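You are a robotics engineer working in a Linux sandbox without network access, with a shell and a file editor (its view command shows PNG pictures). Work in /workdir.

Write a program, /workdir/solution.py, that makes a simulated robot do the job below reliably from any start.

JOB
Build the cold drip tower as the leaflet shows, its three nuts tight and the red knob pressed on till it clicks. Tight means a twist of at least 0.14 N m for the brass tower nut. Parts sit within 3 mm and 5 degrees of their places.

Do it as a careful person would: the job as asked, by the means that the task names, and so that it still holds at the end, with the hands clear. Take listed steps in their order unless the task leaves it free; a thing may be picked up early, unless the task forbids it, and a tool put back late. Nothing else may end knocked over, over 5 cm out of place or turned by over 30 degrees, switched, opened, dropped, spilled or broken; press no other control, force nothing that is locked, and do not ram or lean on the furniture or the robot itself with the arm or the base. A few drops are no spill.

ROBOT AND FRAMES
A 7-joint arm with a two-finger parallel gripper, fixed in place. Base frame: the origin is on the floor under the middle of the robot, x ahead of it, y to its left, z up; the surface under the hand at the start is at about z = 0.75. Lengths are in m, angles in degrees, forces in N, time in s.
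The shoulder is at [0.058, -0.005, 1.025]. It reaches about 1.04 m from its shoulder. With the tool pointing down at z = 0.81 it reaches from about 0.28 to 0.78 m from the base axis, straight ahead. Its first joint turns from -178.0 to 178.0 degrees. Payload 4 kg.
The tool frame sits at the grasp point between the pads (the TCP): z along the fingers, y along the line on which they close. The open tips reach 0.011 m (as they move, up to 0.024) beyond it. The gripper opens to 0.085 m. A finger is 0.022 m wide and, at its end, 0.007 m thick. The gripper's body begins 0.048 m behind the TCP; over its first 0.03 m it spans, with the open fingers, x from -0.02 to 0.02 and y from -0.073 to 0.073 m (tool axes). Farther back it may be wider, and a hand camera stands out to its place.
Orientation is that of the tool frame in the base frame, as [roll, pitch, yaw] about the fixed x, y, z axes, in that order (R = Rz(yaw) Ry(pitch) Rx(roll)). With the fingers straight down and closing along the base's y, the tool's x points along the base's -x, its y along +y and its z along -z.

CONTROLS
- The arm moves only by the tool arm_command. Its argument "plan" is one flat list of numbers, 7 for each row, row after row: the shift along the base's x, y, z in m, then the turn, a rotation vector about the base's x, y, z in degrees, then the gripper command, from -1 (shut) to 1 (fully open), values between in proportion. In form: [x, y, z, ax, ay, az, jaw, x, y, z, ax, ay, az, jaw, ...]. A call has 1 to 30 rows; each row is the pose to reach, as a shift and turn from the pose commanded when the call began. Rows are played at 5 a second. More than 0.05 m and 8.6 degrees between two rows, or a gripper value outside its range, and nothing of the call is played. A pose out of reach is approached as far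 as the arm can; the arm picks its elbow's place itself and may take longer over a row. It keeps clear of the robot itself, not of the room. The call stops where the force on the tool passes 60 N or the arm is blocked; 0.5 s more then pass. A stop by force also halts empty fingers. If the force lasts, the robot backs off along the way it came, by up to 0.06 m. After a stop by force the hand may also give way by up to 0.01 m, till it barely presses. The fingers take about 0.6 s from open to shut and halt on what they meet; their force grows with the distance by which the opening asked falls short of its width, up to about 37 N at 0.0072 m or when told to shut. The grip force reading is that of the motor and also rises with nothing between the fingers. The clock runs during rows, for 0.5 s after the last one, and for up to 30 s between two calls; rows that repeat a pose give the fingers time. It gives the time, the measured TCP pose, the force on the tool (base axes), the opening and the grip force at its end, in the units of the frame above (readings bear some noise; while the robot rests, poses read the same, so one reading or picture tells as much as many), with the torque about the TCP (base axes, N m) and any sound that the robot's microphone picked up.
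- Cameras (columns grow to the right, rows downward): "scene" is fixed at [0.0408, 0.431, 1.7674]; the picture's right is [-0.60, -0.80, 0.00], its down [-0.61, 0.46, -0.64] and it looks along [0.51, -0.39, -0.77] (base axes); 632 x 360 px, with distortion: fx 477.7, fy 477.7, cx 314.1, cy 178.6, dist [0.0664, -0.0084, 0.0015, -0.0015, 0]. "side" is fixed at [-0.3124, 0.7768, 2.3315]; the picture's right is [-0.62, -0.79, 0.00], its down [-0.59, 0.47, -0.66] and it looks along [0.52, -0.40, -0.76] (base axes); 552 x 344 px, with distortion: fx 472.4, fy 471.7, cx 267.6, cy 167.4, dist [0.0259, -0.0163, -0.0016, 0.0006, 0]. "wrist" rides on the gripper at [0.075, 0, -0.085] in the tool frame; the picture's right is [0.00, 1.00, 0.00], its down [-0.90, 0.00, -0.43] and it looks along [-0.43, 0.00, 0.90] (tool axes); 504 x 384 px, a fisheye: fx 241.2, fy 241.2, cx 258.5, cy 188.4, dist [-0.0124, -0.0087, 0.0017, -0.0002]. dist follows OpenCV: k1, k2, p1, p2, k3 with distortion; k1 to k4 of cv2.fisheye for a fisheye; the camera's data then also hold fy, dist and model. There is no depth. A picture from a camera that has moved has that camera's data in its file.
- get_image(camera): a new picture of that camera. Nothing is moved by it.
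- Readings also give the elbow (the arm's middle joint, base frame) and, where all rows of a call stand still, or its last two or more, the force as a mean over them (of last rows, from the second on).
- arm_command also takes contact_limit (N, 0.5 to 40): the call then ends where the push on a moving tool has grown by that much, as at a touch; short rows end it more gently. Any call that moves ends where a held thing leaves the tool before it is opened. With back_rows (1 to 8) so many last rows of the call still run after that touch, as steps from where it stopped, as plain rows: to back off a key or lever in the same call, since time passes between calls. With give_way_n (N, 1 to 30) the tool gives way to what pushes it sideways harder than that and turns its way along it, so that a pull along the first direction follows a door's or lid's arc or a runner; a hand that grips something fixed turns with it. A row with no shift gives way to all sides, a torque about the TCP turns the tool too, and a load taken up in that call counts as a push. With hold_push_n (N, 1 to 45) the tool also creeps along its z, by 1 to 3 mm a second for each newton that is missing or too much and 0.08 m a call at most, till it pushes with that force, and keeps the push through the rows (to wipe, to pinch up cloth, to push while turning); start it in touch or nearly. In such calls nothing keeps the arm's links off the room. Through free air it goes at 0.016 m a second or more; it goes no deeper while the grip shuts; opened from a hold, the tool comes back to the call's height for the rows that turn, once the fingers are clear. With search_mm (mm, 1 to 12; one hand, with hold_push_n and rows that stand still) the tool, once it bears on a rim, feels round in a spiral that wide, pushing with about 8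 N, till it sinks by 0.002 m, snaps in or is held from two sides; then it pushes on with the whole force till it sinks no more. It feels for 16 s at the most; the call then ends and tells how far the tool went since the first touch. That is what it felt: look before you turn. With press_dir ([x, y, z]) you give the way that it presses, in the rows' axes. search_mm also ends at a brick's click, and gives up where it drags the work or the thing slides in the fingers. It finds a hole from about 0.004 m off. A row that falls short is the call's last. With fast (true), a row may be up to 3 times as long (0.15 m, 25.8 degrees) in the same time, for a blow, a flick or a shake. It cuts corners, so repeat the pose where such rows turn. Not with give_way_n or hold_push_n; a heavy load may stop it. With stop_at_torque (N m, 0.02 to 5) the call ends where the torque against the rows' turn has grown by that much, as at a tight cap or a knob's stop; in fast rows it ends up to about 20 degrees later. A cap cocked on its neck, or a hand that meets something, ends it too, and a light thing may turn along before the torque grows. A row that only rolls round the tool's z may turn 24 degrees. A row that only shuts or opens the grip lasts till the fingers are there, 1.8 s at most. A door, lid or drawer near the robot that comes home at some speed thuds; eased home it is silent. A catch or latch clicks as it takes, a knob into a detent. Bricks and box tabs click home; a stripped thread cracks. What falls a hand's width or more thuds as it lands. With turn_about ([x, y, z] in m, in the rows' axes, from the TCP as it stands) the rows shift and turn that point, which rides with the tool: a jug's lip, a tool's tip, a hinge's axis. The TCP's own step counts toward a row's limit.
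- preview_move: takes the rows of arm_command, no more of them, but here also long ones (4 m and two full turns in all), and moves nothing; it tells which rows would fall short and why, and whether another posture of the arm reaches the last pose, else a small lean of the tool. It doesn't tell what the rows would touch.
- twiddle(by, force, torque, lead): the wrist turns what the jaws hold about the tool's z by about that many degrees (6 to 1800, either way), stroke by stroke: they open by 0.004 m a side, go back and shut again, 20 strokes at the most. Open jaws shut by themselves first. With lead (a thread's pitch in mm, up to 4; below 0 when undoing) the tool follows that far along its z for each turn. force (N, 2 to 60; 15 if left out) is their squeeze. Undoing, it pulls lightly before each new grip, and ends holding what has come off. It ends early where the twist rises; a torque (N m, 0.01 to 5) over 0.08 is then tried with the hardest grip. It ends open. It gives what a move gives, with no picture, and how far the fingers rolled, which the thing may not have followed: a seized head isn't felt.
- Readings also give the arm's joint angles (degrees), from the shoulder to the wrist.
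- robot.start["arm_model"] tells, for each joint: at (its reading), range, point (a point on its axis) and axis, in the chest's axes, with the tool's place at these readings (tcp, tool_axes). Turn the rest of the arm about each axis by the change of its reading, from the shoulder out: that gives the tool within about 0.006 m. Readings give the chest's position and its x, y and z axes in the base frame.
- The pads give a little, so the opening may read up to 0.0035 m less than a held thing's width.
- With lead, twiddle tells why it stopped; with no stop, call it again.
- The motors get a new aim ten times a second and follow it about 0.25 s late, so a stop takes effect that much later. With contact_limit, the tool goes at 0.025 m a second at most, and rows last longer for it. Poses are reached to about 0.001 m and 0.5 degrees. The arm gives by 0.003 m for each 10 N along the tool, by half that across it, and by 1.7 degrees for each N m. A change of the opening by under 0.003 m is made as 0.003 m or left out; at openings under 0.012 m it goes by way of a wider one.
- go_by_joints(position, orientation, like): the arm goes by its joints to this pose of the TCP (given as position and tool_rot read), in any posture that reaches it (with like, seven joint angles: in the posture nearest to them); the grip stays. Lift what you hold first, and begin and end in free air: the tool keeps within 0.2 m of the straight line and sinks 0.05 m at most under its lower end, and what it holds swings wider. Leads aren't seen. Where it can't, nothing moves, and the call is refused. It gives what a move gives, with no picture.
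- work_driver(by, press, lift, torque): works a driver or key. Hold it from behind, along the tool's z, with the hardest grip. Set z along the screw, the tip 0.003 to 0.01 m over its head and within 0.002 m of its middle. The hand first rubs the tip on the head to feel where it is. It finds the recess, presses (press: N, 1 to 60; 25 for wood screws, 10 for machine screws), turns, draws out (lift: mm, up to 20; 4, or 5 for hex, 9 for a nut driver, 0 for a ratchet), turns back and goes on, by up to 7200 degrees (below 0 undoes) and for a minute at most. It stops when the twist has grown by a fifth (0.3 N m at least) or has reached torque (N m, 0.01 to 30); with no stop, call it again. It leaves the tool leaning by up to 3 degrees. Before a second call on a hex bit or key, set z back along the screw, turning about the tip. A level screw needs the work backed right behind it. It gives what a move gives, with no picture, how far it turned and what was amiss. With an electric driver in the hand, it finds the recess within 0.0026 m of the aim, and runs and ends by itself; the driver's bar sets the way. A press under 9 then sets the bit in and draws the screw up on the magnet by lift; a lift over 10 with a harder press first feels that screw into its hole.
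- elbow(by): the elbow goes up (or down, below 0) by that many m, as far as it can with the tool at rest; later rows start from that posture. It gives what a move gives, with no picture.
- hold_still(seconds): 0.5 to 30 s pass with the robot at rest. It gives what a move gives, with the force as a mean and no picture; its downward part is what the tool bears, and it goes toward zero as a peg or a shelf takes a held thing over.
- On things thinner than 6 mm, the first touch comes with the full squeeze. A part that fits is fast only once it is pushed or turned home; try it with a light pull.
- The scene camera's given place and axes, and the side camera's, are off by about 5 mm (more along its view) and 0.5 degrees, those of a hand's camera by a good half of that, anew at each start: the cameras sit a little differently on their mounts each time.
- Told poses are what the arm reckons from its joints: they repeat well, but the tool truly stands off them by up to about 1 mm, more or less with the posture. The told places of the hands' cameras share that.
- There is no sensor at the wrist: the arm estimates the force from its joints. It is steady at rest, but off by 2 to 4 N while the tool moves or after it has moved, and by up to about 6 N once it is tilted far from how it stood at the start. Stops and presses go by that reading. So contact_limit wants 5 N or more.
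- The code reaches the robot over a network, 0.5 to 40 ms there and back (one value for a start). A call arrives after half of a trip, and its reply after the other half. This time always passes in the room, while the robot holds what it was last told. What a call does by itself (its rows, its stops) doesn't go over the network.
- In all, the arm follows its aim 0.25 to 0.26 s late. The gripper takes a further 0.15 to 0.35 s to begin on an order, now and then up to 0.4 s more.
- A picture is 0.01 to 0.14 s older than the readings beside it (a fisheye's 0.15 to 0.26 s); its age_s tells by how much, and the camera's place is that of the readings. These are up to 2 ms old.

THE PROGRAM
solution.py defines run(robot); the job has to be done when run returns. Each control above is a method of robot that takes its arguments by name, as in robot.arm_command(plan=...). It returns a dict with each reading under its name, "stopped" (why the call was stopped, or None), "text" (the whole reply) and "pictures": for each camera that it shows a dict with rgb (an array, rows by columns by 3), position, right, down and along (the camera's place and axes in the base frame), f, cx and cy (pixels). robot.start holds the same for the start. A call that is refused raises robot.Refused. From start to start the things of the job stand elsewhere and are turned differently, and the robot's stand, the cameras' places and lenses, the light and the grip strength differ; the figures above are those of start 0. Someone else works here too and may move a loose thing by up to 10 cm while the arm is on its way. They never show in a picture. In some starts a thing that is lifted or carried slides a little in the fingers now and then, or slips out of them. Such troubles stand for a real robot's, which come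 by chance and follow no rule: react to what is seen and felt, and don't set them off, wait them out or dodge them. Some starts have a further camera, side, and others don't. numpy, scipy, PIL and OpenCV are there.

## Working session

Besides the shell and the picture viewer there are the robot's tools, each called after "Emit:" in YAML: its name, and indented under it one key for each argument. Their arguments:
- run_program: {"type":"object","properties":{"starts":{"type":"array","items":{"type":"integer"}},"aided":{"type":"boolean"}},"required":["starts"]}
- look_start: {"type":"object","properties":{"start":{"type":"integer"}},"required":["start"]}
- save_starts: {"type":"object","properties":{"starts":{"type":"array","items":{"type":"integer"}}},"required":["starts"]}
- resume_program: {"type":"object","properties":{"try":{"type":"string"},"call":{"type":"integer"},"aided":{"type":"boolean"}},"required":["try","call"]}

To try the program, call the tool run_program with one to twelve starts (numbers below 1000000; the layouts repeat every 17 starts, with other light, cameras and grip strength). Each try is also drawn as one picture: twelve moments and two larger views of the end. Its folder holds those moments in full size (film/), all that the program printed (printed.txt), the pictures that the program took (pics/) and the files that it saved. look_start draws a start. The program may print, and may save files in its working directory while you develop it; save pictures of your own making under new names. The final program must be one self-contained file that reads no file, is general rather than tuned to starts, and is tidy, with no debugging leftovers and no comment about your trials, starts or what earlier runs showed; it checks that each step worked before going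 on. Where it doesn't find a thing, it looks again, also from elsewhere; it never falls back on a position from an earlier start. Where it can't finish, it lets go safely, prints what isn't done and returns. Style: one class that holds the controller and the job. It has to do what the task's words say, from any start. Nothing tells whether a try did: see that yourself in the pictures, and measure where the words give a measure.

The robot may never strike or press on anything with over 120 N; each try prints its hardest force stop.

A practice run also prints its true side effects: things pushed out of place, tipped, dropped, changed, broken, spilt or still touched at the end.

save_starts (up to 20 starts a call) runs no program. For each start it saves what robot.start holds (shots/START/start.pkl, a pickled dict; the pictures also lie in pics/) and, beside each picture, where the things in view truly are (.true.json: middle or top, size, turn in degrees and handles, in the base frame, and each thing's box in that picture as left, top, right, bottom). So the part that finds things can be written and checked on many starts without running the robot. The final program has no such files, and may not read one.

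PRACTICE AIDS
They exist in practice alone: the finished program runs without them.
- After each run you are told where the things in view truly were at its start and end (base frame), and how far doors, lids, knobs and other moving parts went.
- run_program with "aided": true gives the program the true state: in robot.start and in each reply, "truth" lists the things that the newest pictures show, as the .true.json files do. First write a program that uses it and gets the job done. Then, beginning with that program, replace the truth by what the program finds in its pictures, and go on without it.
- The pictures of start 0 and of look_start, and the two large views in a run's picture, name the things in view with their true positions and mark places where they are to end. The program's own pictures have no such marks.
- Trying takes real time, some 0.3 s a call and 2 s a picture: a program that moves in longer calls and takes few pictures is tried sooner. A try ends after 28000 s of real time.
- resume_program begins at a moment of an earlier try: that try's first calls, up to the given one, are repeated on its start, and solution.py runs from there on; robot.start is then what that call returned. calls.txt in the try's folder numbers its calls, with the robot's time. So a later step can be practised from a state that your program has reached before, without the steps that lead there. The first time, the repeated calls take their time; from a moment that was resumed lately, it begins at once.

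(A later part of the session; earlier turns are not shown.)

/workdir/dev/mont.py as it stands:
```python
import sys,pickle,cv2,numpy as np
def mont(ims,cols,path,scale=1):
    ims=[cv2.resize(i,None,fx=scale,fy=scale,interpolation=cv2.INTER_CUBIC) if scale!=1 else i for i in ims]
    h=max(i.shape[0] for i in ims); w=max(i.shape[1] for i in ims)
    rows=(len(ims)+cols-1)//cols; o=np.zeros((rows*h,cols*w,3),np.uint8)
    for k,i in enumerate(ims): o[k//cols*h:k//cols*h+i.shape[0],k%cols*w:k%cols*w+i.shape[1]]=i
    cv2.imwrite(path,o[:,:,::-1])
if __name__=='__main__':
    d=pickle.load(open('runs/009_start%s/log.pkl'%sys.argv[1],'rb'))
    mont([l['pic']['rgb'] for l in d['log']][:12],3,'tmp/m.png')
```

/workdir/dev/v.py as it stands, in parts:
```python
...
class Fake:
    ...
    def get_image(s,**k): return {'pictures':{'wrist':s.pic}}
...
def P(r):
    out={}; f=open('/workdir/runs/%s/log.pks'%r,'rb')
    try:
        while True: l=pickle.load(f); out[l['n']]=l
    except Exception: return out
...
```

View /workdir/runs/043_start64/film.png

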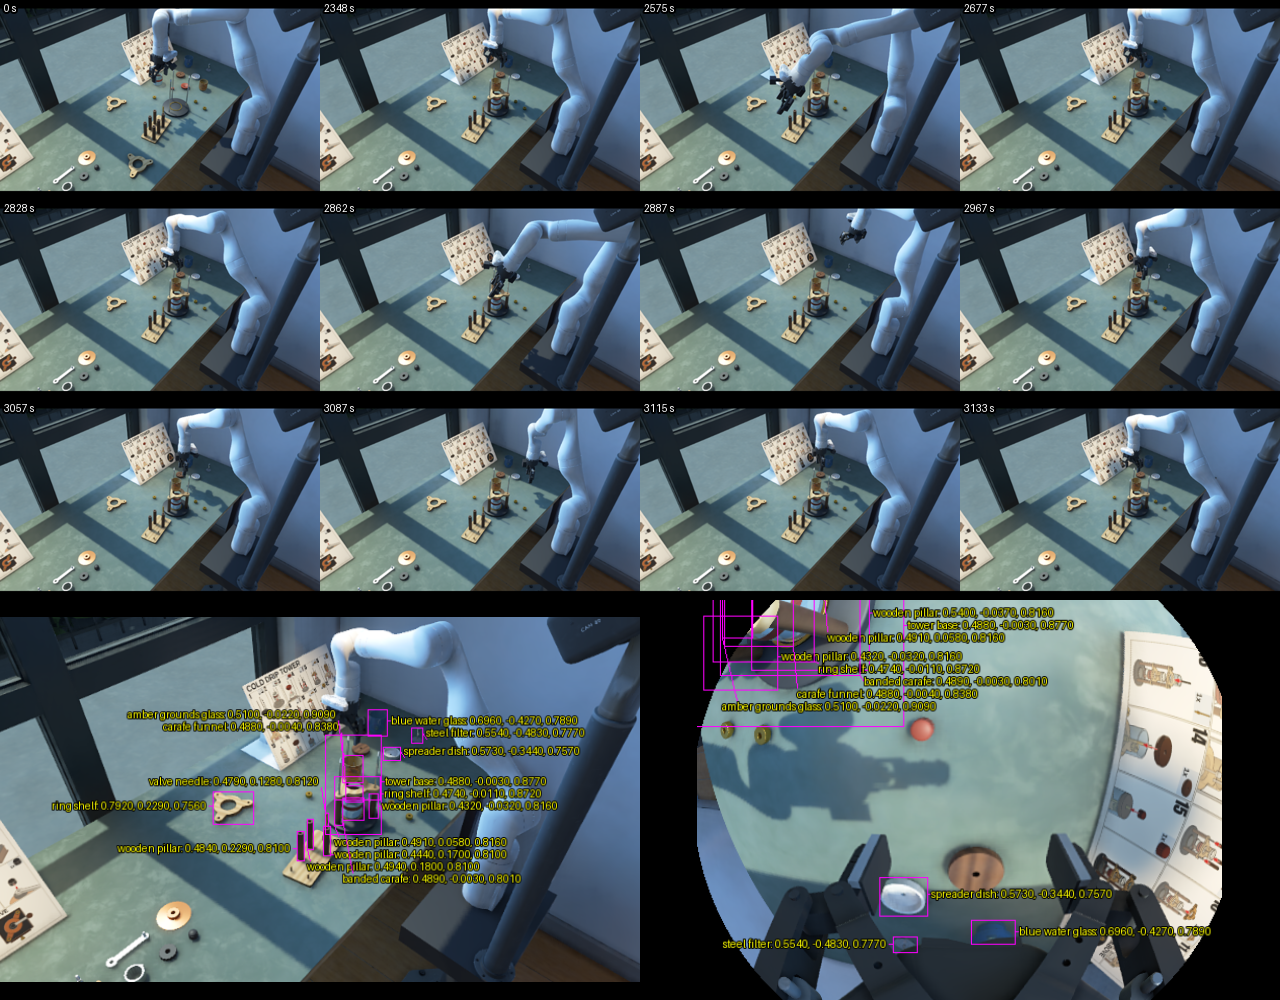

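```bash
cd /workdir && cat dev/v.py && cat src/10_parts.py
```

```text
import sys,pickle,glob,os,time
sys.path.insert(0,'/workdir/dev')
from mont import mont
exec(compile(''.join(open(f).read() for f in sorted(glob.glob('/workdir/src/*.py'))).replace('"name": name,','"name": name, "pieces": outline,'),'src','exec'))
np.set_printoptions(suppress=True,linewidth=200,precision=2)
M0=np.r_[np.array([2.29,1.63,-9.11])*1e-3,[-.24,-.06,-.08]]
START=pickle.load(open('/workdir/shots/0/start.pkl','rb'))
class Fake:
    start=START; Refused=KeyError
    def hold_still(s,**k): return s.now
    def get_image(s,**k): return {'pictures':{'wrist':s.pic}}
def builder(m=np.zeros(6)):
    b=TowerBuilder(Fake()); b.mount=np.array(m); return b
def see(b,l):
    b.robot.now={'position':l['position'],'tool_rot':l['tool_rot'],'opening':l['opening'],'joint angles':l['q']}; b.robot.pic=l['pic']; v=TowerBuilder.look(b); v.tag=l['tag']; v.rgb=l['pic']['rgb']; return v
def L(r):
    d=pickle.load(open('/workdir/runs/%s/log.pkl'%r,'rb')); return d['log'] if isinstance(d,dict) else d
SETS=['009_start%d'%i for i in range(9)]+['021_start%d'%i for i in (0,17,9,10,11,12,13,14,15,16)]
NAMES={'tower base':BASE,'wooden pillar':PILLAR,'ring shelf':SHELF,'banded carafe':CARAFE,'carafe funnel':FUNNEL,'amber grounds glass':AMBER,'steel filter':FILTER,'spreader dish':DISH,'blue water glass':BLUE,'valve needle':NEEDLE,'wooden lid':LID}
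def truth(tr):
    out=[]
    for t in tr:
        if t['name'] not in NAMES: continue
        k=NAMES[t['name']]; p=np.array([*t['centre'][:2],t['foot_top_z'][0]]); yaw=t['yaw']+90
        if k is SHELF: p=p-.0155*level(yaw)
        out.append(Record(kind=k,p=p,R=turn(UP*yaw),placed=k is BASE,stray=False))
    return out
def truth0(r):
    import json
    n=int(r.split('start')[1])%17
    d=json.load(open(glob.glob('/workdir/shots/%d/pics/*scene.true.json'%n)[0])); 
    return truth(d if isinstance(d,list) else d['things'])
def draw(b,v,things,s=3,col=(255,0,255)):
    im=cv2.resize(v.rgb,None,fx=s,fy=s,interpolation=cv2.INTER_CUBIC)
    for t in things:
        P,uv,n,f=trace(v,joint_outline([t]),t.p[None],np.eye(3)[None]); ok=f[0]&b.in_sight(v,P[0],uv[0],[t])
        for x in uv[0][ok]: cv2.circle(im,tuple(int(round(c)) for c in (x+.5)*s-.5),1,col,-1)
    return im
def zoom(b,v,t,size=330,things=None,margin=1.25):
    c=t.p+t.R[:,2]*t.kind.height*.6; uv=project(v,c); r=max(t.kind.radius,t.kind.height*.45)*margin/np.linalg.norm(c-v.eye)*241
    s=size/(2*r); A=np.array([[s,0,size/2-s*uv[0]],[0,s,size/2-s*uv[1]]]); im=cv2.warpAffine(v.rgb,A,(size,size),flags=cv2.INTER_CUBIC)
    for t in things or [t]:
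        P,uv,n,f=trace(v,joint_outline([t]),t.p[None],np.eye(3)[None]); ok=f[0]&b.in_sight(v,P[0],uv[0],[t])
        for x in uv[0][ok]@A[:,:2].T+A[:,2]: cv2.circle(im,tuple(int(round(c)) for c in x),1,(255,0,255),-1)
    return im
KN={k.name:k for k in [BASE,PILLAR,NEEDLE,RACK,*ON_THE_TABLE]}
def P(r):
    out={}; f=open('/workdir/runs/%s/log.pks'%r,'rb')
    try:
        while True: l=pickle.load(f); out[l['n']]=l
    except Exception: return out
def at(l,mount=None,state=None):
    """builder + view as they were at this logged look"""
    b=builder(l['mount'] if mount is None else mount); b.things=[Record(kind=KN[n],p=p.copy(),R=R.copy(),placed=pl,stray=False,merit=0) for n,p,R,pl,h in (state or l)['things']]
    for t,x in zip(b.things,(state or l)['things']):
        if x[4]: b.held=t; b.grip=Record(p=l['grip'][0],R=l['grip'][1],cost=0); b.traced=l.get('traced')
        if t.kind is BASE: b.base=t
        if t.kind is RACK: b.rack=t
    return b,see(b,l)
def pic(run,n,opening=.07):
    """a log-like entry from a plain run's saved wrist picture"""
    import json
    d=json.load(open('/workdir/runs/%s/pics/%03d_wrist.json'%(run,n))); d['rgb']=cv2.imread('/workdir/runs/%s/pics/%03d_wrist.png'%(run,n))[...,::-1].copy()
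    d0=json.load(open('/workdir/start0/pics/000_wrist.json')); R0=Rotation.from_euler('xyz',START['tool_rot'],degrees=True).as_matrix()
    R=axes_of(d)@axes_of(d0).T@R0; p=np.array(d['position'])-R@R0.T@(np.array(d0['position'])-START['position'])
    return dict(position=p,tool_rot=Rotation.from_matrix(R).as_euler('xyz',degrees=True),opening=opening,q=[0]*7,pic=d,tag='')
def pics(run): return [int(f.split('/')[-1].split('_')[0]) for f in sorted(glob.glob('/workdir/runs/%s/pics/*wrist.json'%run))]
ROD_CIRCLE = 0.062
LEAST_MERIT, CLOSE_MERIT, FALLEN_MERIT, SURE_MERIT = 0.25, 0.35, 0.4, 0.55
THIRDS = np.array([0.0, 120.0, 240.0])
ROD_SPOTS = ROD_CIRCLE / MM * level(THIRDS)[:, :2]


def kind(name, count, solids, outline, rings=(), face=None, tint=None, grip=(0, 0, 0), least_merit=LEAST_MERIT, **more):
    """A kind of part; sizes in mm, from the middle of its foot.

    solids: upright cylinders (x, y, radius, top) that contain it. outline: the edges that it shows.
    rings: the circles (radius, height) by which it is first found. face: points that show its tint.
    grip: the width between the pads, their height, and how far the fingertips reach past that.
    least_merit: how well it must match to count as found."""
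    solids = np.array(solids, float) * MM
    width, grip_height, grip_depth = np.array(grip) * MM
    return Record(**{
        "name": name, "count": count, "solids": solids, "outline": np.vstack(outline), "rings": np.array(rings) * MM,
        "face": face, "tint": tint, "width": width, "grip_height": grip_height, "grip_depth": grip_depth,
        "height": solids[:, 3].max(), "radius": (span(solids) + solids[:, 2]).max(), "stands_at": TABLE,
        "glass": False, "three_armed": False, "turns": np.arange(0, 360, 5.0),
        "tint_spread": (0.28, 0.12, 0.14), "least_merit": least_merit, "flanks": [], "tilts": (), **more})


def may_topple(part, tilts, holds, flanks):
    """Adds to a kind the tilts at which it can lie, the heights at which it is then held, and its outline so.

    One that cannot be stood up at once is first laid on its side; a flat one is set on its edge, and tips upright."""
    part.tilts, part.holds, part.flanks = tilts, np.array(holds) * MM, flanks
    part.halfway = min((*tilts, 65), key=lambda tilt: abs(tilt - 90))


def thing_at(part, p, R=np.eye(3), stray=False):
    """A thing of this kind; a stray one has been found after a fall."""
    return Record(kind=part, p=p, R=R, placed=False, stray=stray, merit=0)


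def shelf_outline():
    arm = np.vstack([
        circle(44, 12, angles=np.arange(26, 95, 5.2)), circle(3.7, 12, (62, 0)),
        circle(13, 12, (62, 0), np.arange(-75, 76, 15)),
        [np.r_[np.array([x, side * (19.2 - x / 10), 12]) * MM, unit(np.array([10, -side, 0])), 0, 0, 0, 0]
         for x in (47, 52, 57) for side in (-1, 1)]])
    return [circle(24.3, 12)] + [turned(arm, turn(UP * angle)) for angle in THIRDS]


BASE = kind("base", 1, [(0, 0, 80, 16), (0, 0, 38, 22)] + [(*spot, 3, 254) for spot in ROD_SPOTS],
            [circle(79.4, 15), circle(33.1, 20.7), circle(38.1, 20.7)]
            + [row for spot in ROD_SPOTS for row in (wall(2.75, 30, 251, spot, 9), circle(2.35, 254, spot))],
            [(79.4, 15), (33.1, 20), (38.1, 20)], three_armed=True)
SHELF = kind("shelf", 2, [(0, 0, 44, 12)] + [(*spot * k, 13.5, 12) for spot in ROD_SPOTS for k in (0.75, 1)],
             shelf_outline(), [(24.3, 12), (44, 12)], grip=(20, 10, 7), least_merit=0.5, three_armed=True, turns=THIRDS)
PILLAR = kind("pillar", 6, [(0, 0, 9, 100)],
              [circle(8.8, 100), circle(3.4, 100), wall(8.7, 10, 95, spacing=9), circle(8.7, 0, solid=True)],
              [(8.8, 100), (3.4, 100)], grip=(17.5, 88, 14), least_merit=0.36, stands_at=TABLE + 0.01)
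CARAFE = kind("carafe", 1, [(0, 0, 31.7, 62), (0, 0, 26, 70)],
              [circle(25.9, 70), circle(23.2, 70), circle(31.9, 51), circle(31.9, 38)],
              [(25.9, 70), (31.9, 51), (31.9, 38)], circle(31.5, 44), (-0.33, 0.13, 0.03), (63, 50, 14), glass=True)
FUNNEL = kind("funnel", 1, [(0, 0, 28, 17)], [circle(28.1, 17)],
              [(28.1, 17)], circle(20, 15), (-0.16, 0.7, 0.47), (56, 14.7, 6), 0.4)
DISH = kind("dish", 1, [(0, 0, 30.5, 14.5)], [circle(30.5, 14.5)],
            [(30.5, 14.5)], circle(14, 6), (0.5, 0.14, 0.04), (60, 11, 7), 0.45)
LID = kind("lid", 1, [(0, 0, 31, 16)], [circle(31.1, 16), circle(3.9, 16)],
           [(31.1, 16), (3.9, 16)], circle(18, 16), (-0.1, 0.31, 0.24), (63, 13, 5), 0.38)
AMBER = kind("amber glass", 1, [(0, 0, 28, 62)], [circle(28, 62), circle(25.2, 62), circle(28, 14), wall(28, 20, 56)],
             [(28, 62), (28, 14)], circle(15, 30), (-0.28, 0.29, 0.4), (55, 50, 12), glass=True)
BLUE = kind("blue glass", 1, [(0, 0, 31.9, 78)],
            [circle(31.9, 78), circle(29, 78), circle(31.6, 14), wall(31.6, 20, 72), circle(7.9, 19.6)],
            [(31.6, 78), (31.6, 14)], circle(18, 40), (-0.13, -0.17, -0.3), (63.5, 64, 12), 0.15, glass=True)
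FILTER = kind("filter", 1, [(0, 0, 19.5, 4), (0, 0, 5.6, 54)],
              [circle(19.4, 4), circle(5.4, 54, angles=np.arange(0, 360, 12)), wall(1.8, 14, 42, spacing=4)],
              [(19.4, 4), (5.4, 54)], circle(12, 4), (0.08, 0.08, -0.05), (11.5, 50, 7))
NUT = kind("nut", 3, [(0, 0, 10.5, 14.8)], [circle(10.5, 14.8), circle(3.2, 14.8), wall(10.5, 6, 12)],
           [(10.5, 12)], circle(6.8, 14.8), (0, 0.2, 0.42), (21, 11.5, 8), 0.32, tint_spread=(0.28, 0.12, 0.3))
KNOB = kind("knob", 1, [(0, 0, 9.6, 14)], [circle(9.3, 14), circle(9.6, 0.5, solid=True), wall(9.6, 3, 10)],
            [(9.4, 12)], circle(4.5, 14), (-0.12, 0.62, 0.39), (19.3, 11.5, 8), 0.32)
NEEDLE = kind("needle", 1, [(0, 0, 3.5, 100), (0, 0, 6.5, 32)],
              [circle(3.3, 100), wall(3.4, 42, 97, spacing=5), circle(6.3, 30)],
              [], wall(0, 45, 95), (-0.55, 0.06, 0.38), (7, 92, 8), 0.15, stands_at=TABLE + 0.012)
RACK_CORNERS = [(-70, -45), (120, -45), (120, 45), (-70, 45)]
RACK = kind("rack", 1, [(x, y, 27, 10) for x in range(-50, 101, 25) for y in (-25, 25)]
            + [(x, y, 5, 35) for x in (-50, 0, 50) for y in (-26, 26)] + [(98, 0, 12, 28)],
            [border(RACK_CORNERS, 10), border(RACK_CORNERS, 0, solid=True), circle(11, 26, (98, 0))])
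ROD = kind("rod", 3, [(0, 0, 3, 254)], [wall(2.75, 30, 251)], grip=(6, 50, 16), turns=np.zeros(1))
LOOKALIKES = [[SHELF], [CARAFE, FUNNEL, DISH, LID, AMBER, BLUE], [FILTER, NUT, KNOB]]
ON_THE_TABLE = sum(LOOKALIKES, [])
LOOSE_FITS = [CARAFE, FUNNEL, AMBER, FILTER, DISH, BLUE, LID]
SHALLOW_FITS = [FUNNEL, DISH]
NEEDLE_SPOT = 0.098

may_topple(PILLAR, (90,), (55, 70, 88), drum(8.7, 0, 100))
may_topple(CARAFE, (90,), (40, 50), drum(31.9, 38, 51) + drum(31.7, 0, 60)[:2] + [circle(25.9, 70)])
may_topple(AMBER, (90,), (40, 50), drum(28, 14, 62) + drum(23, 0, 14)[:2])
may_topple(BLUE, (90,), (50, 64), drum(31.7, 20, 78) + drum(23, 0, 20)[:2])
may_topple(FUNNEL, (180,), (0, 2, 4), drum(28, 7, 17) + drum(22.3, 0, 7)[1:2] + [circle(3.4, 0)])
may_topple(DISH, (180,), (-2, 0, 2), drum(30.3, 3, 14.5) + [circle(2.6, 0)] * 3)
may_topple(LID, (180,), (-1, 1, 3), drum(31.1, 6, 16) + drum(28.3, 0, 6)[1:2] + [circle(6.3, 0)])
may_topple(FILTER, (105,), (48,), drum(19.2, 0, 3.5)[1:] + drum(1.6, 20, 41)[:1] + drum(5.5, 42, 54))
may_topple(NEEDLE, (92,), (55, 72, 92), drum(3.3, 34, 100) + drum(6, 17, 33) + drum(3, 2, 16)[:2])
may_topple(KNOB, (90, 180), (10, 7, 4), drum(9.6, 0, 14) + [faced(circle(4.1, 0), -1)] * 3)
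may_topple(NUT, (51, 90, 180), (11, 8, 5), drum(10.5, 5, 14.8) + [
    faced(circle(3.2, 14.8), 1), *(faced(rows, -1) for rows in (circle(3.2, 0), *drum(6.5, 0, 5)[:2]))])


def step(part, on, seat, entry, leans, rod=None, offsets=(0,)):
    """A step of the leaflet: the part, what centres it, the height of its foot when home and when it first
    meets the tower, the hand's leans that suit it, and which rod it goes on, counted from the farthest."""
    return Record(kind=part, on=on, seat=TABLE + seat * MM, entry=TABLE + entry * MM, leans=leans, rod=rod,
                  offsets=np.array(offsets) * MM)


STEPS = [
    step(CARAFE, BASE, 16, 23, (-5, 0, -10, 5), offsets=(0, 4, -4)),
    step(FUNNEL, CARAFE, 79, 86, (-5, 0, -10, 5), offsets=(0, 4, -4)),
    *[step(PILLAR, BASE, 16, 254, (58, 64, 52, 70), rod) for rod in range(3)],
    step(SHELF, BASE, 116, 254, (0, 5, -5, 10, -10)),
    step(AMBER, SHELF, 114, 128, (0, 5, -5, 10), offsets=(0, 4, -4)),
    step(FILTER, AMBER, 118, 176, (0, 4, -4)),
    step(DISH, AMBER, 173, 176, (0, 8, 15)),
    *[step(PILLAR, BASE, 128, 254, (25, 35, 45), rod) for rod in range(3)],
    step(SHELF, BASE, 228, 254, (15, 10, 20, 25)),
    *[step(NUT, BASE, 245.5, 254, (0,), rod) for rod in range(3)],
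    step(BLUE, SHELF, 220, 240, (10, 0, 20, 30)),
    step(NEEDLE, BLUE, 224, 240, (0, 8, 15, 25)),
    step(LID, BLUE, 292.3, 298, (10, 0, 20)),
    step(KNOB, NEEDLE, 314.4, 324, (0, 8, 15))]

ON_TABLE = np.diag([3 * MM, 3 * MM, 0, 0, 0, 3])[[0, 1, 5]]
SHELF_PLAY = ([4 * MM, 0, 0, 0, 0, 0], 5), ([0, 4 * MM, 0, 0, 0, 0], 5), ([0, 0, 0, 0, 0, 14], 10)
ANY_WAY = np.diag([2 * MM, 2 * MM, 2 * MM, 2, 2, 2])
FALL_RANGE, LEAST_CHANGE, SWEEP_REACH = 0.5, 0.08, 45
LEANING_DOUBT, UPTURNED_ALLOWANCE = 0.1, 0.1
MOUNT_DOUBT = np.diag([3 * MM, 3 * MM, 7 * MM, 0.4, 0.4, 0.4])
OPPONENTS = np.array([[1 / 3, 1, 0.5], [1 / 3, -1, 0.5], [1 / 3, 0, -1]])
ARM_ROOM = 0.56
FARTHEST_ROD, BASE_DISTANCE = 0.645, 0.56
NUT_HOME, NUT_TORQUE, NUT_PITCH, NUT_LEAST_TURN = TABLE + 0.24, 0.2, 1.0, 1400
KNOB_HOME = TABLE + 0.3096
LEAST_AGILITY = 0.035
ROUTE_HEIGHTS = [(0, 0), (0.95, 0), (0, 0.95), (0.95, 0.95), (1.12, 0), (0, 1.12), (1.12, 0.95), (0.95, 1.12),
                 (1.12, 1.12), (1.2, 1.2), (1.27, 1.27)]
LEAST_GAP, MOST_OFF_AXIS = 2 * MM, 2.5 * MM
HOP_WAYS = level(np.r_[0, 120, 240, 60, 180, 300, np.arange(12) * 150.0])
SIGHT_LINE = np.array([(75 * k, 0, -85 * k, 7) for k in np.linspace(0.25, 1, 10)]) * MM
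PICK_SPARE, PLACE_SPARE, ROD_SPARE = 16 * MM, 8 * MM, 25 * MM
CELL = 2 * MM
MAP = np.stack(np.meshgrid(np.arange(-0.4, 1.1, CELL), np.arange(-1.05, 1.05, CELL), [0.0]), -1)[:, :, 0]
PATCH = np.stack(np.meshgrid(*[np.arange(-45, 46) * CELL] * 2, [0.0]), -1)[:, :, 0]


def cell_of(points):
    return (points[..., :2] - MAP[0, 0, :2]) / CELL


def match_ring(edges, radius):
    """For each cell of the map, how well the edges run along a circle round it."""
    band, angle = np.exp(-((span(PATCH) - radius) / CELL / 0.8) ** 2), np.radians(2 * bearing(PATCH))
    return sum(cv2.filter2D(np.float32(edges[..., k]), -1, band * wave / band.sum())
               for k, wave in enumerate((np.cos(angle), np.sin(angle))))


def resting(part, spot, floor, tilt, heading):
    """A part that rests on a floor with its middle over a spot, tilted towards this heading."""
    thing = thing_at(part, np.zeros(3), turn(UP * heading) @ turn([0, tilt, 0]), stray=True)
    thing.p = at_height(spot - middle_of(thing), floor - floor_of(thing))
    return thing


def place(p, R, rise, entry=None, support=None, around=(), slack=0.0):
    """A pose for a part's foot, with a free way this high over it.

    entry: the height at which it first meets something. around: the things that it goes into.
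    slack: how far short of it the part may be let go."""
    return Record(p=p, R=R, rise=rise, entry=p[2] if entry is None else entry, support=support, around=list(around),
                  slack=slack)


def grips_from_side(thing, spot):
    """Ways to take a part that lies to a spot, with the fingertips just clear of the floor at both ends."""
    part, grips = thing.kind, []
    ends = [(thing, 0), (thing_at(part, spot.p, spot.R), spot.slack)]
    halfway = (tilt_of(thing) + tilt_of(spot)) / 2
    for more, (rank, height) in itertools.product(range(-40, 41, 10), enumerate(part.holds)):
        R, depth = aim(0, halfway + more), 12 * MM
        for end, slack in ends:
            lean = np.radians(tilt_of(end) - halfway - more)
            room = end.p[2] + height * end.R[2, 2] - floor_of(end) + slack - 2.5 * MM
            depth = min(depth, (room - 0.011 * abs(np.sin(lean))) / max(np.cos(lean), 0.1))
        if depth > -4 * MM:
            p = UP * height - R[:, 2] * (tip_reach(part.width) - depth)
            grips.append(Record(p=p, R=R, cost=(0.5 * rank + 0.03 * abs(more)) * MM - depth))
    return grips


def grips_for(part, leans, offsets=(0,)):
    """Ways to hold a part, as TCP poses in its own frame.

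    A shelf is held by its ring, and a rod with the pads facing the way that it is to be dragged."""
    spots = [(np.zeros(3), 0, 0)]
    if part is SHELF:
        spots = [(0.034 * level(60 + off), 60 + off + side, 0.1 * abs(off))
                 for off in range(-18, 19, 6) for side in (90, -90)]
    if part is ROD:
        spots = [(np.zeros(3), side + off, 0.1 * abs(off)) for off in range(-50, 51, 10) for side in (90, -90)]
    grips = []
    for (rank, lean), offset, (spot, heading, cost) in itertools.product(enumerate(leans), offsets, spots):
        R = aim(heading, lean)
        height = max(part.grip_height, 3 * MM - part.grip_depth * R[2, 2] + 0.011 * abs(R[2, 0]))
        p = spot + UP * height - R @ [offset, 0, tip_reach(part.width) - part.grip_depth]
        grips.append(Record(p=p, R=R, cost=(cost + 0.5 * rank) * MM + 0.2 * abs(offset)))
    return grips
```

```bash
cd /workdir && ls runs/043_start64 | head -30; grep -n "" runs/043_start64/calls.txt | sed -n 455,490p | cut -c1-400; cat src/20_arm.py
```

```text
calls.txt
dev.txt
fallen102.pkl
fallen135.pkl
fallen167.pkl
fallen200.pkl
fallen233.pkl
fallen265.pkl
fallen298.pkl
fallen330.pkl
fallen72.pkl
film
film.png
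log.pks
pics
printed.txt
solution.py
455:455 701.2 s arm_command
456:456 702.3 s hold_still
457:457 702.3 s get_image
458:458 703.2 s arm_command
459:459 708.9 s arm_command
460:460 711.1 s arm_command
461:461 712.3 s arm_command
462:462 713.6 s arm_command
463:463 722.2 s arm_command
464:464 722.9 s arm_command
465:465 723.9 s hold_still
466:466 724.0 s get_image
467:467 724.8 s arm_command
468:468 725.8 s hold_still
469:469 725.8 s get_image
470:470 727.2 s arm_command
471:471 729.4 s arm_command
472:472 730.9 s arm_command
473:473 732.0 s hold_still
474:474 732.0 s get_image
475:475 732.1 s get_image
476:476 733.9 s arm_command
477:477 734.9 s hold_still
478:478 735.0 s get_image
479:479 735.1 s get_image
480:480 736.4 s arm_command
481:481 737.4 s hold_still
482:482 737.5 s get_image
483:483 737.6 s get_image
484:484 738.9 s arm_command
485:485 739.9 s hold_still
486:486 740.0 s get_image
487:487 740.1 s get_image
488:488 744.1 s hold_still
489:489 744.9 s arm_command
490:490 746.2 s arm_command

class TowerBuilder:
    """The controller of arm and camera, and the job."""

    def __init__(self, robot):
        self.robot = robot
        self.now = robot.start
        self.jaw = 1.0
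        self.things, self.decoys, self.overviews, self.before = [], [], [], []
        self.base = self.rack = self.rods = self.held = self.upset = self.grip = self.traced = self.line = None
        self.surveys, self.drags, self.sounds = 0, 0, ""
        self.mishaps, self.faults = (RuntimeError, ValueError, robot.Refused), []
        self.bare = self.top = self.first = None
        self.room = np.float32(ARM_ROOM - span(MAP))
        self.mount = np.zeros(6)
        model, chest = self.now["arm_model"], np.array(self.now["chest axes"]).T
        self.zero = np.radians(model["at"])
        self.limits = np.radians(model["range"])
        self.pivots = np.array(model["point"]) @ chest.T + self.now["chest position"]
        self.axes = unit(np.array(model["axis"]) @ chest.T)
        self.tool_at_zero = chest @ model["tcp"] + self.now["chest position"], chest @ np.array(model["tool_axes"]).T
        self.shoulder = at_height(self.pivots[0], self.pivots[1][2])

    # ------------------------------------------------------------------ readings and plain moves

    @property
    def p(self):
        return np.array(self.now["position"])

    @property
    def R(self):
        return Rotation.from_euler("xyz", self.now["tool_rot"], degrees=True).as_matrix()

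    @property
    def q(self):
        return np.radians(self.now["joint angles"])

    @property
    def width(self):
        return float(np.clip(self.now["opening"], 0, FULL_WIDTH))

    @property
    def force(self):
        return np.array(self.now["ft_force"])

    def take(self, reply):
        """Notes the readings of a reply; what is held moves with the tool."""
        self.now = reply
        self.sounds += str(reply.get("heard", ""))
        if self.held:
            self.held.R = self.R @ self.grip.R.T
            self.held.p = self.p - self.held.R @ self.grip.p

    def play(self, rows, **options):
        """Runs rows of shift and turn with the present grip; tells whether they all ran."""
        plan = [float(v) for row in rows for v in (*row, self.jaw)]
        self.take(self.robot.arm_command(plan=plan, **options))
        why = self.now["stopped"] or ""
        if "passed its limit" in why or "left the tool" in why:
            raise RuntimeError(why)
        return not why and "out of reach" not in self.now["text"]

    def shift(self, by, twist=(0, 0, 0), step=0.03, **options):
        """Moves the tool in a straight line; tells whether it got there."""
        whole = np.concatenate([by, twist])
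        count = int(max(1, np.ceil(np.linalg.norm(by) / step), np.ceil(np.linalg.norm(twist) / 6)))
        for done in range(0, count, 30):
            if not self.play([whole * (i + 1) / count for i in range(min(30, count - done))], **options):
                return False
        return True

    def move(self, p, R=None, **options):
        return self.shift(p - self.p, np.zeros(3) if R is None else turn_between(self.R, R), **options)

    def set_jaws(self, width):
        self.jaw = float(np.clip(2 * width / FULL_WIDTH - 1, -1, 1))
        self.play([np.zeros(6)] * 2)

    def rest(self):
        self.take(self.robot.hold_still(seconds=0.5))

    # ------------------------------------------------------------------ kinematics and clearance

    def forward(self, q):
        """TCP, tool axes, joint points and joint axes for a stack of postures."""
        R, t = np.tile(np.eye(3), (len(q), 1, 1)), np.zeros((len(q), 3))
        points, axes = [], []
        for pivot, axis, angle in zip(self.pivots, self.axes, (q - self.zero).T):
            points.append(R @ pivot + t)
            axes.append(R @ axis)
            cross = np.cross(np.eye(3), axis)
            sin, cos = np.sin(angle)[:, None, None], np.cos(angle)[:, None, None]
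            R = R @ (np.eye(3) + sin * cross + (1 - cos) * (cross @ cross))
            t = points[-1] - R @ pivot
        return R @ self.tool_at_zero[0] + t, R @ self.tool_at_zero[1], np.stack(points, 1), np.stack(axes, 1)

    def elbow_up(self, p, R):
        """Rough postures for a stack of poses, with the arm in one upright plane."""
        upper, fore = np.linalg.norm(self.pivots[[3, 5]] - self.pivots[[1, 3]], axis=1)
        wrist = p - HAND_LENGTH * R[:, :, 2] - self.shoulder
        far = np.clip(np.linalg.norm(wrist, axis=1), 0.2, upper + fore - 0.002)
        q = np.zeros((len(p), 7))
        q[:, 0] = np.arctan2(wrist[:, 1], wrist[:, 0])
        q[:, 1] = np.arctan2(span(wrist), wrist[:, 2])
        q[:, 1] -= np.arccos((upper ** 2 + far ** 2 - fore ** 2) / (2 * upper * far))
        q[:, 3] = np.arccos((far ** 2 - upper ** 2 - fore ** 2) / (2 * upper * fore))
        rest = Rotation.from_euler("ZY", np.c_[q[:, 0], q[:, 1] + q[:, 3]]).inv().as_matrix() @ (R * [-1, -1, 1])
        q[:, 4] = -np.arctan(rest[:, 1, 2] / (rest[:, 0, 2] + 1e-9))
        q[:, 5] = np.arctan2(rest[:, 0, 2] * np.cos(q[:, 4]) - rest[:, 1, 2] * np.sin(q[:, 4]), rest[:, 2, 2])
        rest = Rotation.from_euler("ZY", np.c_[-q[:, 4], q[:, 5]]).inv().as_matrix() @ rest
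        q[:, 6] = -np.arctan2(rest[:, 1, 0], rest[:, 0, 0])
        flipped = wrap(q * [1, 1, 1, 1, 1, -1, 1] + [0, 0, 0, 0, np.pi, 0, np.pi], 2 * np.pi)
        nearer = np.linalg.norm(flipped - self.q, axis=1) < np.linalg.norm(q - self.q, axis=1)
        fits = np.all(np.abs(flipped[:, [4, 6]]) < np.radians([135, 155]), 1)
        return np.where((fits & (nearer | (np.abs(q[:, 6]) > np.radians(165))))[:, None], flipped, q)

    @staticmethod
    def jacobian(tcp, points, axes):
        return np.concatenate([np.cross(axes, tcp[:, None] - points), 0.3 * axes], 2)

    def agility(self, q):
        """How far a stack of postures is from those in which the tool cannot go every way."""
        tcp, _, points, axes = self.forward(q)
        return np.linalg.svd(self.jacobian(tcp, points, axes), compute_uv=False)[:, -1]

    def inverse(self, p, R, q=None):
        """Postures for a stack of poses, followed up from q if given, and which of them are usable."""
        q = self.elbow_up(p, R) if q is None else q
        for _ in range(8):
            tcp, axes_now, points, axes = self.forward(q)
            error = np.hstack([p - tcp, 0.3 * np.radians(turn_between(axes_now, R))])
            J = self.jacobian(tcp, points, axes)
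            step = (J @ np.linalg.solve(np.swapaxes(J, 1, 2) @ J + 1e-4 * np.eye(6), error[..., None]))[..., 0]
            q = q + step * np.minimum(1, 0.3 / (np.abs(step).max(1, keepdims=True) + 1e-9))
        spare = np.degrees(np.minimum(q - self.limits[:, 0], self.limits[:, 1] - q))
        usable = (np.linalg.norm(error, axis=1) < 0.5 * MM) & np.all(spare > [5, 5, 5, 4, 6, 3, 6], 1)
        return q, usable & (q[:, 3] > np.radians(14)) & (span(points[:, 5] - self.shoulder) > 0.2)

    def columns(self, skip=()):
        """Everything that stands about, as upright cylinders (x, y, radius, top)."""
        standing = [thing for thing in self.things if not any(thing is other for other in (*skip, self.held))]
        return np.vstack([np.zeros((0, 4))] + [columns_of(thing) for thing in standing])

    def clearance(self, q, spheres, columns, landing=False):
        """Least distance from spheres in the tool frame, and from the forearm, to the surroundings.

        For the end of a way straight down (landing), what stays wholly under the hand does not count."""
        tcp, R, joints, _ = self.forward(q)
        forearm = joints[:, [3]] + np.linspace(0, 1, 8)[:, None] * (joints[:, [5]] - joints[:, [3]])
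        centres = np.float32(np.concatenate([tcp[:, None] + spheres[:, :3] @ np.swapaxes(R, 1, 2), forearm], 1))
        radii = np.float32(np.concatenate([spheres[:, 3], np.full(8, 0.055)]))
        lowest = (centres[..., 2] - radii).min(1)
        gap = np.where(landing & (lowest > TABLE + LEAST_GAP), 1, lowest - TABLE)
        gap = np.minimum(gap, (lookup(self.room, cell_of(centres)) - radii).min(1))
        for x, y, radius, top in np.float32(columns):
            near = (lowest < top + (0.5 * MM if landing else 0.05)) & (span(tcp - (x, y, 0)) < 0.45)
            out = np.hypot(centres[near, :, 0] - x, centres[near, :, 1] - y) - radius
            over = centres[near, :, 2] - top
            apart = np.where((out > 0) & (over > 0), np.hypot(out, over), np.maximum(out, over))
            gap[near] = np.minimum(gap[near], (apart - radii).min(1))
        return gap

    def load_shape(self):
        """The hand as it is, with what it holds."""
        spheres = hand_shape(self.width)
        if self.held:
            load = spheres_of(self.held.kind)
            load[:, :3] = (load[:, :3] - self.grip.p) @ self.grip.R
            spheres = np.vstack([spheres, load])
        return spheres

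    def climb(self, q, height, sidestep=np.zeros(3)):
        """Postures that lead from q straight up to this height, drawn in only as far as the reach asks."""
        p, R = (v[0] for v in self.forward(q[None])[:2])
        route = [q]
        for z in np.linspace(p[2], height, int(np.ceil((height - p[2]) / 0.04)) + 1)[1:] if height > p[2] else ():
            wrist = at_height(p, z) + sidestep * min((z - p[2]) / 0.1, 1) - HAND_LENGTH * R[:, 2] - self.shoulder
            distance = np.clip(span(wrist), 0.23, np.sqrt(max(0.725 ** 2 - wrist[2] ** 2, 0.08)))
            goal = self.shoulder + at_height(wrist * distance / span(wrist), wrist[2]) + HAND_LENGTH * R[:, 2]
            route.append(self.within_limits(self.inverse(goal[None], R[None], route[-1][None])[0][0]))
        return route

    def within_limits(self, q):
        return np.clip(q, self.limits[:, 0] + 0.03, self.limits[:, 1] - 0.03)

    @staticmethod
    def filled_in(route, pitch):
        legs = [np.linspace(a, b, int(np.abs(b - a).max() / pitch) + 2)[1:] for a, b in zip(route, route[1:])]
        return np.vstack([route[0], *legs])

    def route_margin(self, route, spheres, columns):
        """By how much a route of postures keeps more distance than is wanted, at its worst place."""
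        path = self.filled_in(route, 0.04)
        gap, tcp = self.clearance(path, spheres, columns), self.forward(path)[0]
        from_ends = [min(0.6 * gap[end], gap[end] - MM) + 0.04 * np.abs(path - path[end]).max(1) for end in (0, -1)]
        wanted = np.minimum(0.025, np.minimum(*from_ends))
        agility = self.agility(path)
        stiff = agility.min() - min(LEAST_AGILITY, *agility[[0, -1]]) * 0.7
        return min((gap - wanted).min(), span(tcp - self.shoulder).min() - 0.2, 0.3 * stiff)

    def routes(self, goal):
        """Routes to a posture, the plainest first: over the top, then also with sidesteps or the arm drawn in."""
        chance = np.random.default_rng(0)
        for attempt, (first, second) in itertools.product(range(16), ROUTE_HEIGHTS):
            sidesteps = chance.normal(0, 0.07, (2, 3)) * [1, 1, 0] * (attempt % 4 > 1)
            up, down = self.climb(self.q, first, sidesteps[0]), self.climb(goal, second, sidesteps[1])
            drawn_in = (up[-1] + down[-1]) / 2 + chance.normal([0, -0.2, 0, 0.4, 0, 0, 0], [0.4, 0.3, 0, 0.3, 0, 0, 0])
            yield up + [self.within_limits(drawn_in)] * (attempt % 2) + down[::-1]

    def travel(self, goal):
        """Goes to a posture, over or round whatever stands in the way."""
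        spheres, columns, best = self.load_shape(), self.columns(), (-1, None)
        for route in self.routes(goal):
            best = max(best, (self.route_margin(route, spheres, columns), route), key=lambda entry: entry[0])
            if best[0] >= 0:
                break
        if best[0] < -0.012:
            raise RuntimeError("there is no free way for the arm")
        self.follow(best[1], spheres, columns)

    def follow(self, route, spheres, columns):
        """Takes the tool along a route; where the arm has room, its elbow is brought back to the route too."""
        path = self.filled_in(route, 0.01)
        tcp, R = self.forward(path)[:2]
        pace = np.maximum(np.linalg.norm(np.diff(tcp, axis=0), axis=1) / 0.035,
                          np.linalg.norm(turn_between(R[:-1], R[1:]), axis=1) / 6)
        rows = np.append(np.flatnonzero(np.diff(np.cumsum(pace) // 1)), len(path) - 1)
        for part in np.array_split(rows, len(rows) // 18 + 1):
            self.play(np.hstack([tcp[part] - self.p, turn_between(self.R, R[part])]))
            if self.now["stopped"]:
                raise RuntimeError("the arm was stopped on its way: %s" % self.now["stopped"])
            wanted = path[part[-1]]
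            elbows = self.forward(np.array([self.q, wanted]))[2][:, 3]
            off, askew = np.linalg.norm([self.p - tcp[part[-1]], turn_between(self.R, R[part[-1]])], axis=1)
            astray = off > 0.01 or askew > 4
            if astray or np.linalg.norm(elbows[0] - elbows[1]) > 0.09:
                has_room = self.clearance(np.linspace(self.q, wanted, 12), spheres, columns).min() > 0.02
                if not (has_room and self.go_by_joints(wanted)) and astray:
                    raise RuntimeError("the arm could not follow its way")

    def go_by_joints(self, q):
        tcp, R = (v[0] for v in self.forward(q[None])[:2])
        try:
            self.take(self.robot.go_by_joints(
                position=tcp.tolist(), orientation=Rotation.from_matrix(R).as_euler("xyz", degrees=True).tolist(),
                like=np.degrees(q).tolist()))
        except self.robot.Refused:
            return False
        return True
```

```bash
cd /workdir && cat > dev/t84.py <<'E'
from v import *
lg=P('043_start64')
ims=[]
for n in range(83,90):
    l=lg[n]; print(n,l['clock'],l['position'],l['tool_rot'],l['opening'],[ (t['name'],t['centre'],t.get('tilt')) for t in l['truth'] if 'amber' in t['name']])
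    ims.append(l['pic']['rgb'])
ims.append(ims[0]*0)
im=np.vstack([np.hstack(ims[:4]),np.hstack(ims[4:])]); cv2.imwrite('/workdir/tmp/a.png',im[...,::-1])
E
cd dev && python3 t84.py
```

```text
83 702.3 [0.492, -0.004, 1.075] [179.9, 0.2, -27.3] 0.0562 [('amber grounds glass', [0.489, -0.003, 1.047], 0)]
84 723.9 [0.4918, -0.0056, 0.9237] [179.9, 0.0, -27.4] 0.0562 [('amber grounds glass', [0.489, -0.005, 0.896], 0)]
85 725.8 [0.4917, -0.0039, 0.9242] [179.9, 0.0, -27.4] 0.0562 [('amber grounds glass', [0.489, -0.003, 0.896], 0)]
86 732.0 [0.428, -0.0024, 1.0635] [-179.9, -0.1, -0.4] 0.0648 [('amber grounds glass', [0.51, -0.022, 0.909], 0)]
87 734.9 [0.3671, -0.1028, 1.0742] [179.9, -9.8, -0.4] 0.0648 [('amber grounds glass', [0.51, -0.022, 0.909], 0)]
88 737.4 [0.3677, -0.0028, 1.0736] [-179.9, -10.1, -0.5] 0.0648 [('amber grounds glass', [0.51, -0.022, 0.909], 0)]
89 739.9 [0.3688, 0.0977, 1.0747] [-180.0, -10.1, -0.5] 0.0648 [('amber grounds glass', [0.51, -0.022, 0.909], 0)]
```

View /workdir/tmp/a.png

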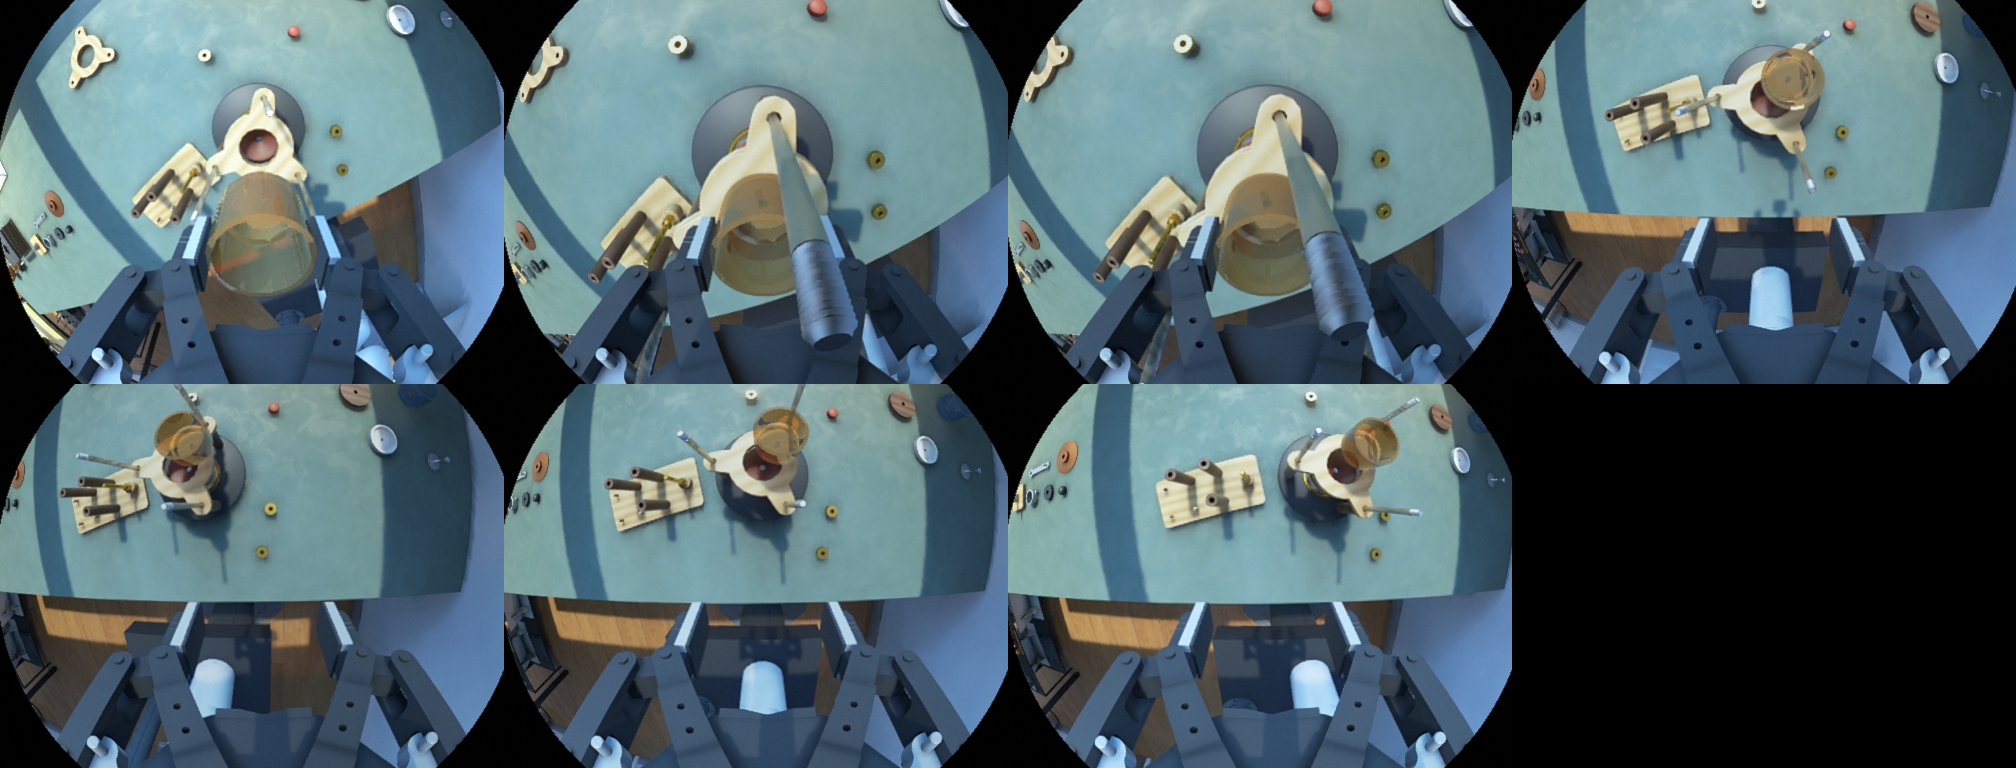

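```bash
cd /workdir && cat > dev/t85.py <<'E'
from v import *
lg=P('043_start64')
for n in range(83,88):
    l=lg[n]; print(n,l['clock'],[t for t in l['truth'] if 'amber' in t['name']])
E
cd dev && python3 t85.py; cd .. && cat > solution.py <<'E'
import numpy as np
def run(robot):
    def show(tag, r):
        print(tag, r['clock'], r['position'], 'open', r['opening'], 'grip', r['grasp_force'], 'F', r['ft_force'], r.get('heard'), r.get('stopped'),
              [(t['centre'], t.get('tilt'), t['yaw']) for t in r.get('truth') or [] if 'amber' in t['name']])
    show('start', robot.start); print(robot.start['text'])
    jaw = 2 * 0.064 / 0.085 - 1
    r = robot.arm_command(plan=[v for i in range(8) for v in (0, 0, 0.0149 * (i + 1), 0, 0, 0, jaw)]); show('up', r); print(r['text'])
    show('pic', robot.get_image(camera='wrist') | {k: r[k] for k in ('clock', 'position', 'opening', 'grasp_force', 'ft_force')})
E
```

```text
83 702.3 [{'name': 'amber grounds glass', 'centre': [0.489, -0.003, 1.047], 'size': [0.056, 0.055, 0.062], 'yaw': 88.0, 'tilt': 0, 'foot_top_z': [1.016, 1.078]}]
84 723.9 [{'name': 'amber grounds glass', 'centre': [0.489, -0.005, 0.896], 'size': [0.056, 0.055, 0.062], 'yaw': 88.0, 'tilt': 0, 'foot_top_z': [0.865, 0.927]}]
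85 725.8 [{'name': 'amber grounds glass', 'centre': [0.489, -0.003, 0.896], 'size': [0.056, 0.055, 0.062], 'yaw': 88.0, 'tilt': 0, 'foot_top_z': [0.865, 0.927]}]
86 732.0 [{'name': 'amber grounds glass', 'centre': [0.51, -0.022, 0.909], 'size': [0.056, 0.055, 0.062], 'yaw': -101.0, 'tilt': 0, 'foot_top_z': [0.878, 0.94]}]
87 734.9 [{'name': 'amber grounds glass', 'centre': [0.51, -0.022, 0.909], 'size': [0.056, 0.055, 0.062], 'yaw': -101.0, 'tilt': 0, 'foot_top_z': [0.878, 0.94]}]
```

Emit:
resume_program:
  try: "043_start64"
  call: 470
  aided: true

```text
start 64: the program ran to its end; ended at 729 s after 2 calls; force stops 0; side effects: none; picture: runs/044_start64/film.png
truly, at the start (base frame, m): tower base middle [0.487, -0.002, 0.877], turned 0.0 degrees; wooden pillar middle [0.423, 0.268, 0.81], turned -78.0 degrees; wooden pillar middle [0.474, 0.279, 0.81], turned -78.0 degrees; wooden pillar middle [0.433, 0.219, 0.81], turned -78.0 degrees; ring shelf middle [0.398, 0.429, 0.756], turned -98.0 degrees; wooden pillar middle [0.484, 0.23, 0.81], turned -78.0 degrees; wooden pillar middle [0.443, 0.17, 0.81], turned -78.0 degrees; wooden pillar middle [0.494, 0.181, 0.81], turned -78.0 degrees; ring shelf middle [0.792, 0.229, 0.756], turned 21.0 degrees; banded carafe middle [0.731, -0.12, 0.785], turned -57.0 degrees; carafe funnel middle [0.564, -0.205, 0.758], turned -97.0 degrees; amber grounds glass middle [0.466, -0.27, 0.781], turned 125.0 degrees; steel filter middle [0.554, -0.483, 0.777], turned 108.0 degrees; spreader dish middle [0.573, -0.344, 0.757], turned 30.0 degrees; blue water glass middle [0.696, -0.427, 0.789], turned -74.0 degrees; valve needle middle [0.479, 0.129, 0.812], turned -78.0 degrees
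truly, at the end (base frame, m): tower base middle [0.488, -0.003, 0.877], turned -3.0 degrees; wooden pillar middle [0.54, -0.037, 0.816], turned -18.0 degrees; wooden pillar middle [0.432, -0.032, 0.816], turned -38.0 degrees; wooden pillar middle [0.491, 0.058, 0.816], turned -101.0 degrees; ring shelf middle [0.474, -0.011, 0.872], turned 117.0 degrees; wooden pillar middle [0.484, 0.229, 0.81], turned -78.0 degrees; wooden pillar middle [0.444, 0.17, 0.81], turned -78.0 degrees; wooden pillar middle [0.494, 0.18, 0.81], turned -78.0 degrees; ring shelf middle [0.792, 0.229, 0.756], turned 21.0 degrees; banded carafe middle [0.489, -0.003, 0.801], turned 96.0 degrees; carafe funnel middle [0.488, -0.004, 0.838], turned -48.0 degrees; amber grounds glass middle [0.51, -0.022, 0.909], turned -101.0 degrees; steel filter middle [0.554, -0.483, 0.777], turned 108.0 degrees; spreader dish middle [0.573, -0.344, 0.757], turned 30.0 degrees; blue water glass middle [0.696, -0.427, 0.789], turned -74.0 degrees; valve needle middle [0.479, 0.128, 0.812], turned -78.0 degrees
start 727.2 [0.4917, -0.0042, 0.9243] open 0.0648 grip 0.0 F [0.0, 0.2, 1.0] None None [([0.51, -0.022, 0.909], 0, -101.0)]
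clock: 727.2
position: [0.4917, -0.0042, 0.9243]
tool_rot: [179.9, 0.0, -27.5]
ft_force: [0.0, 0.2, 1.0]
mean force: [-0.1, 0.46, 0.8]
moment: [-0.08, -0.15, 0.23]
opening: 0.0648
grasp_force: 0.0
joint angles: [20.8, 25.5, 30.3, 100.8, -14.8, 57.7, -12.3]
elbow: [0.2339, 0.0589, 1.403]
joints allow a turn about the tool's z of: [210.0, -260.0]
chest position: [-0.0001, -0.0001, 1.0248]
chest axes: [[1.0, 0.0, 0.0], [0.0, 1.0, 0.0], [0.0, 0.0, 1.0]]
up 729.4 [0.4909, -0.0043, 1.044] open 0.0648 grip 0.0 F [0.5, 0.3, -0.3] None None [([0.51, -0.022, 0.909], 0, -101.0)]
clock: 729.4
position: [0.4909, -0.0043, 1.044]
tool_rot: [179.9, -0.1, -27.4]
ft_force: [0.5, 0.3, -0.3]
moment: [-0.04, 0.02, 0.13]
opening: 0.0648
grasp_force: 0.0
joint angles: [22.1, 18.3, 31.7, 87.0, -9.6, 77.3, -17.1]
elbow: [0.1881, 0.045, 1.4231]
joints allow a turn about the tool's z of: [200.0, -210.0]
chest position: [-0.0001, -0.0001, 1.0248]
chest axes: [[1.0, 0.0, 0.0], [0.0, 1.0, 0.0], [0.0, 0.0, 1.0]]
pic 729.4 [0.4909, -0.0043, 1.044] open 0.0648 grip 0.0 F [0.5, 0.3, -0.3] None None [([0.51, -0.022, 0.909], 0, -101.0)]
```

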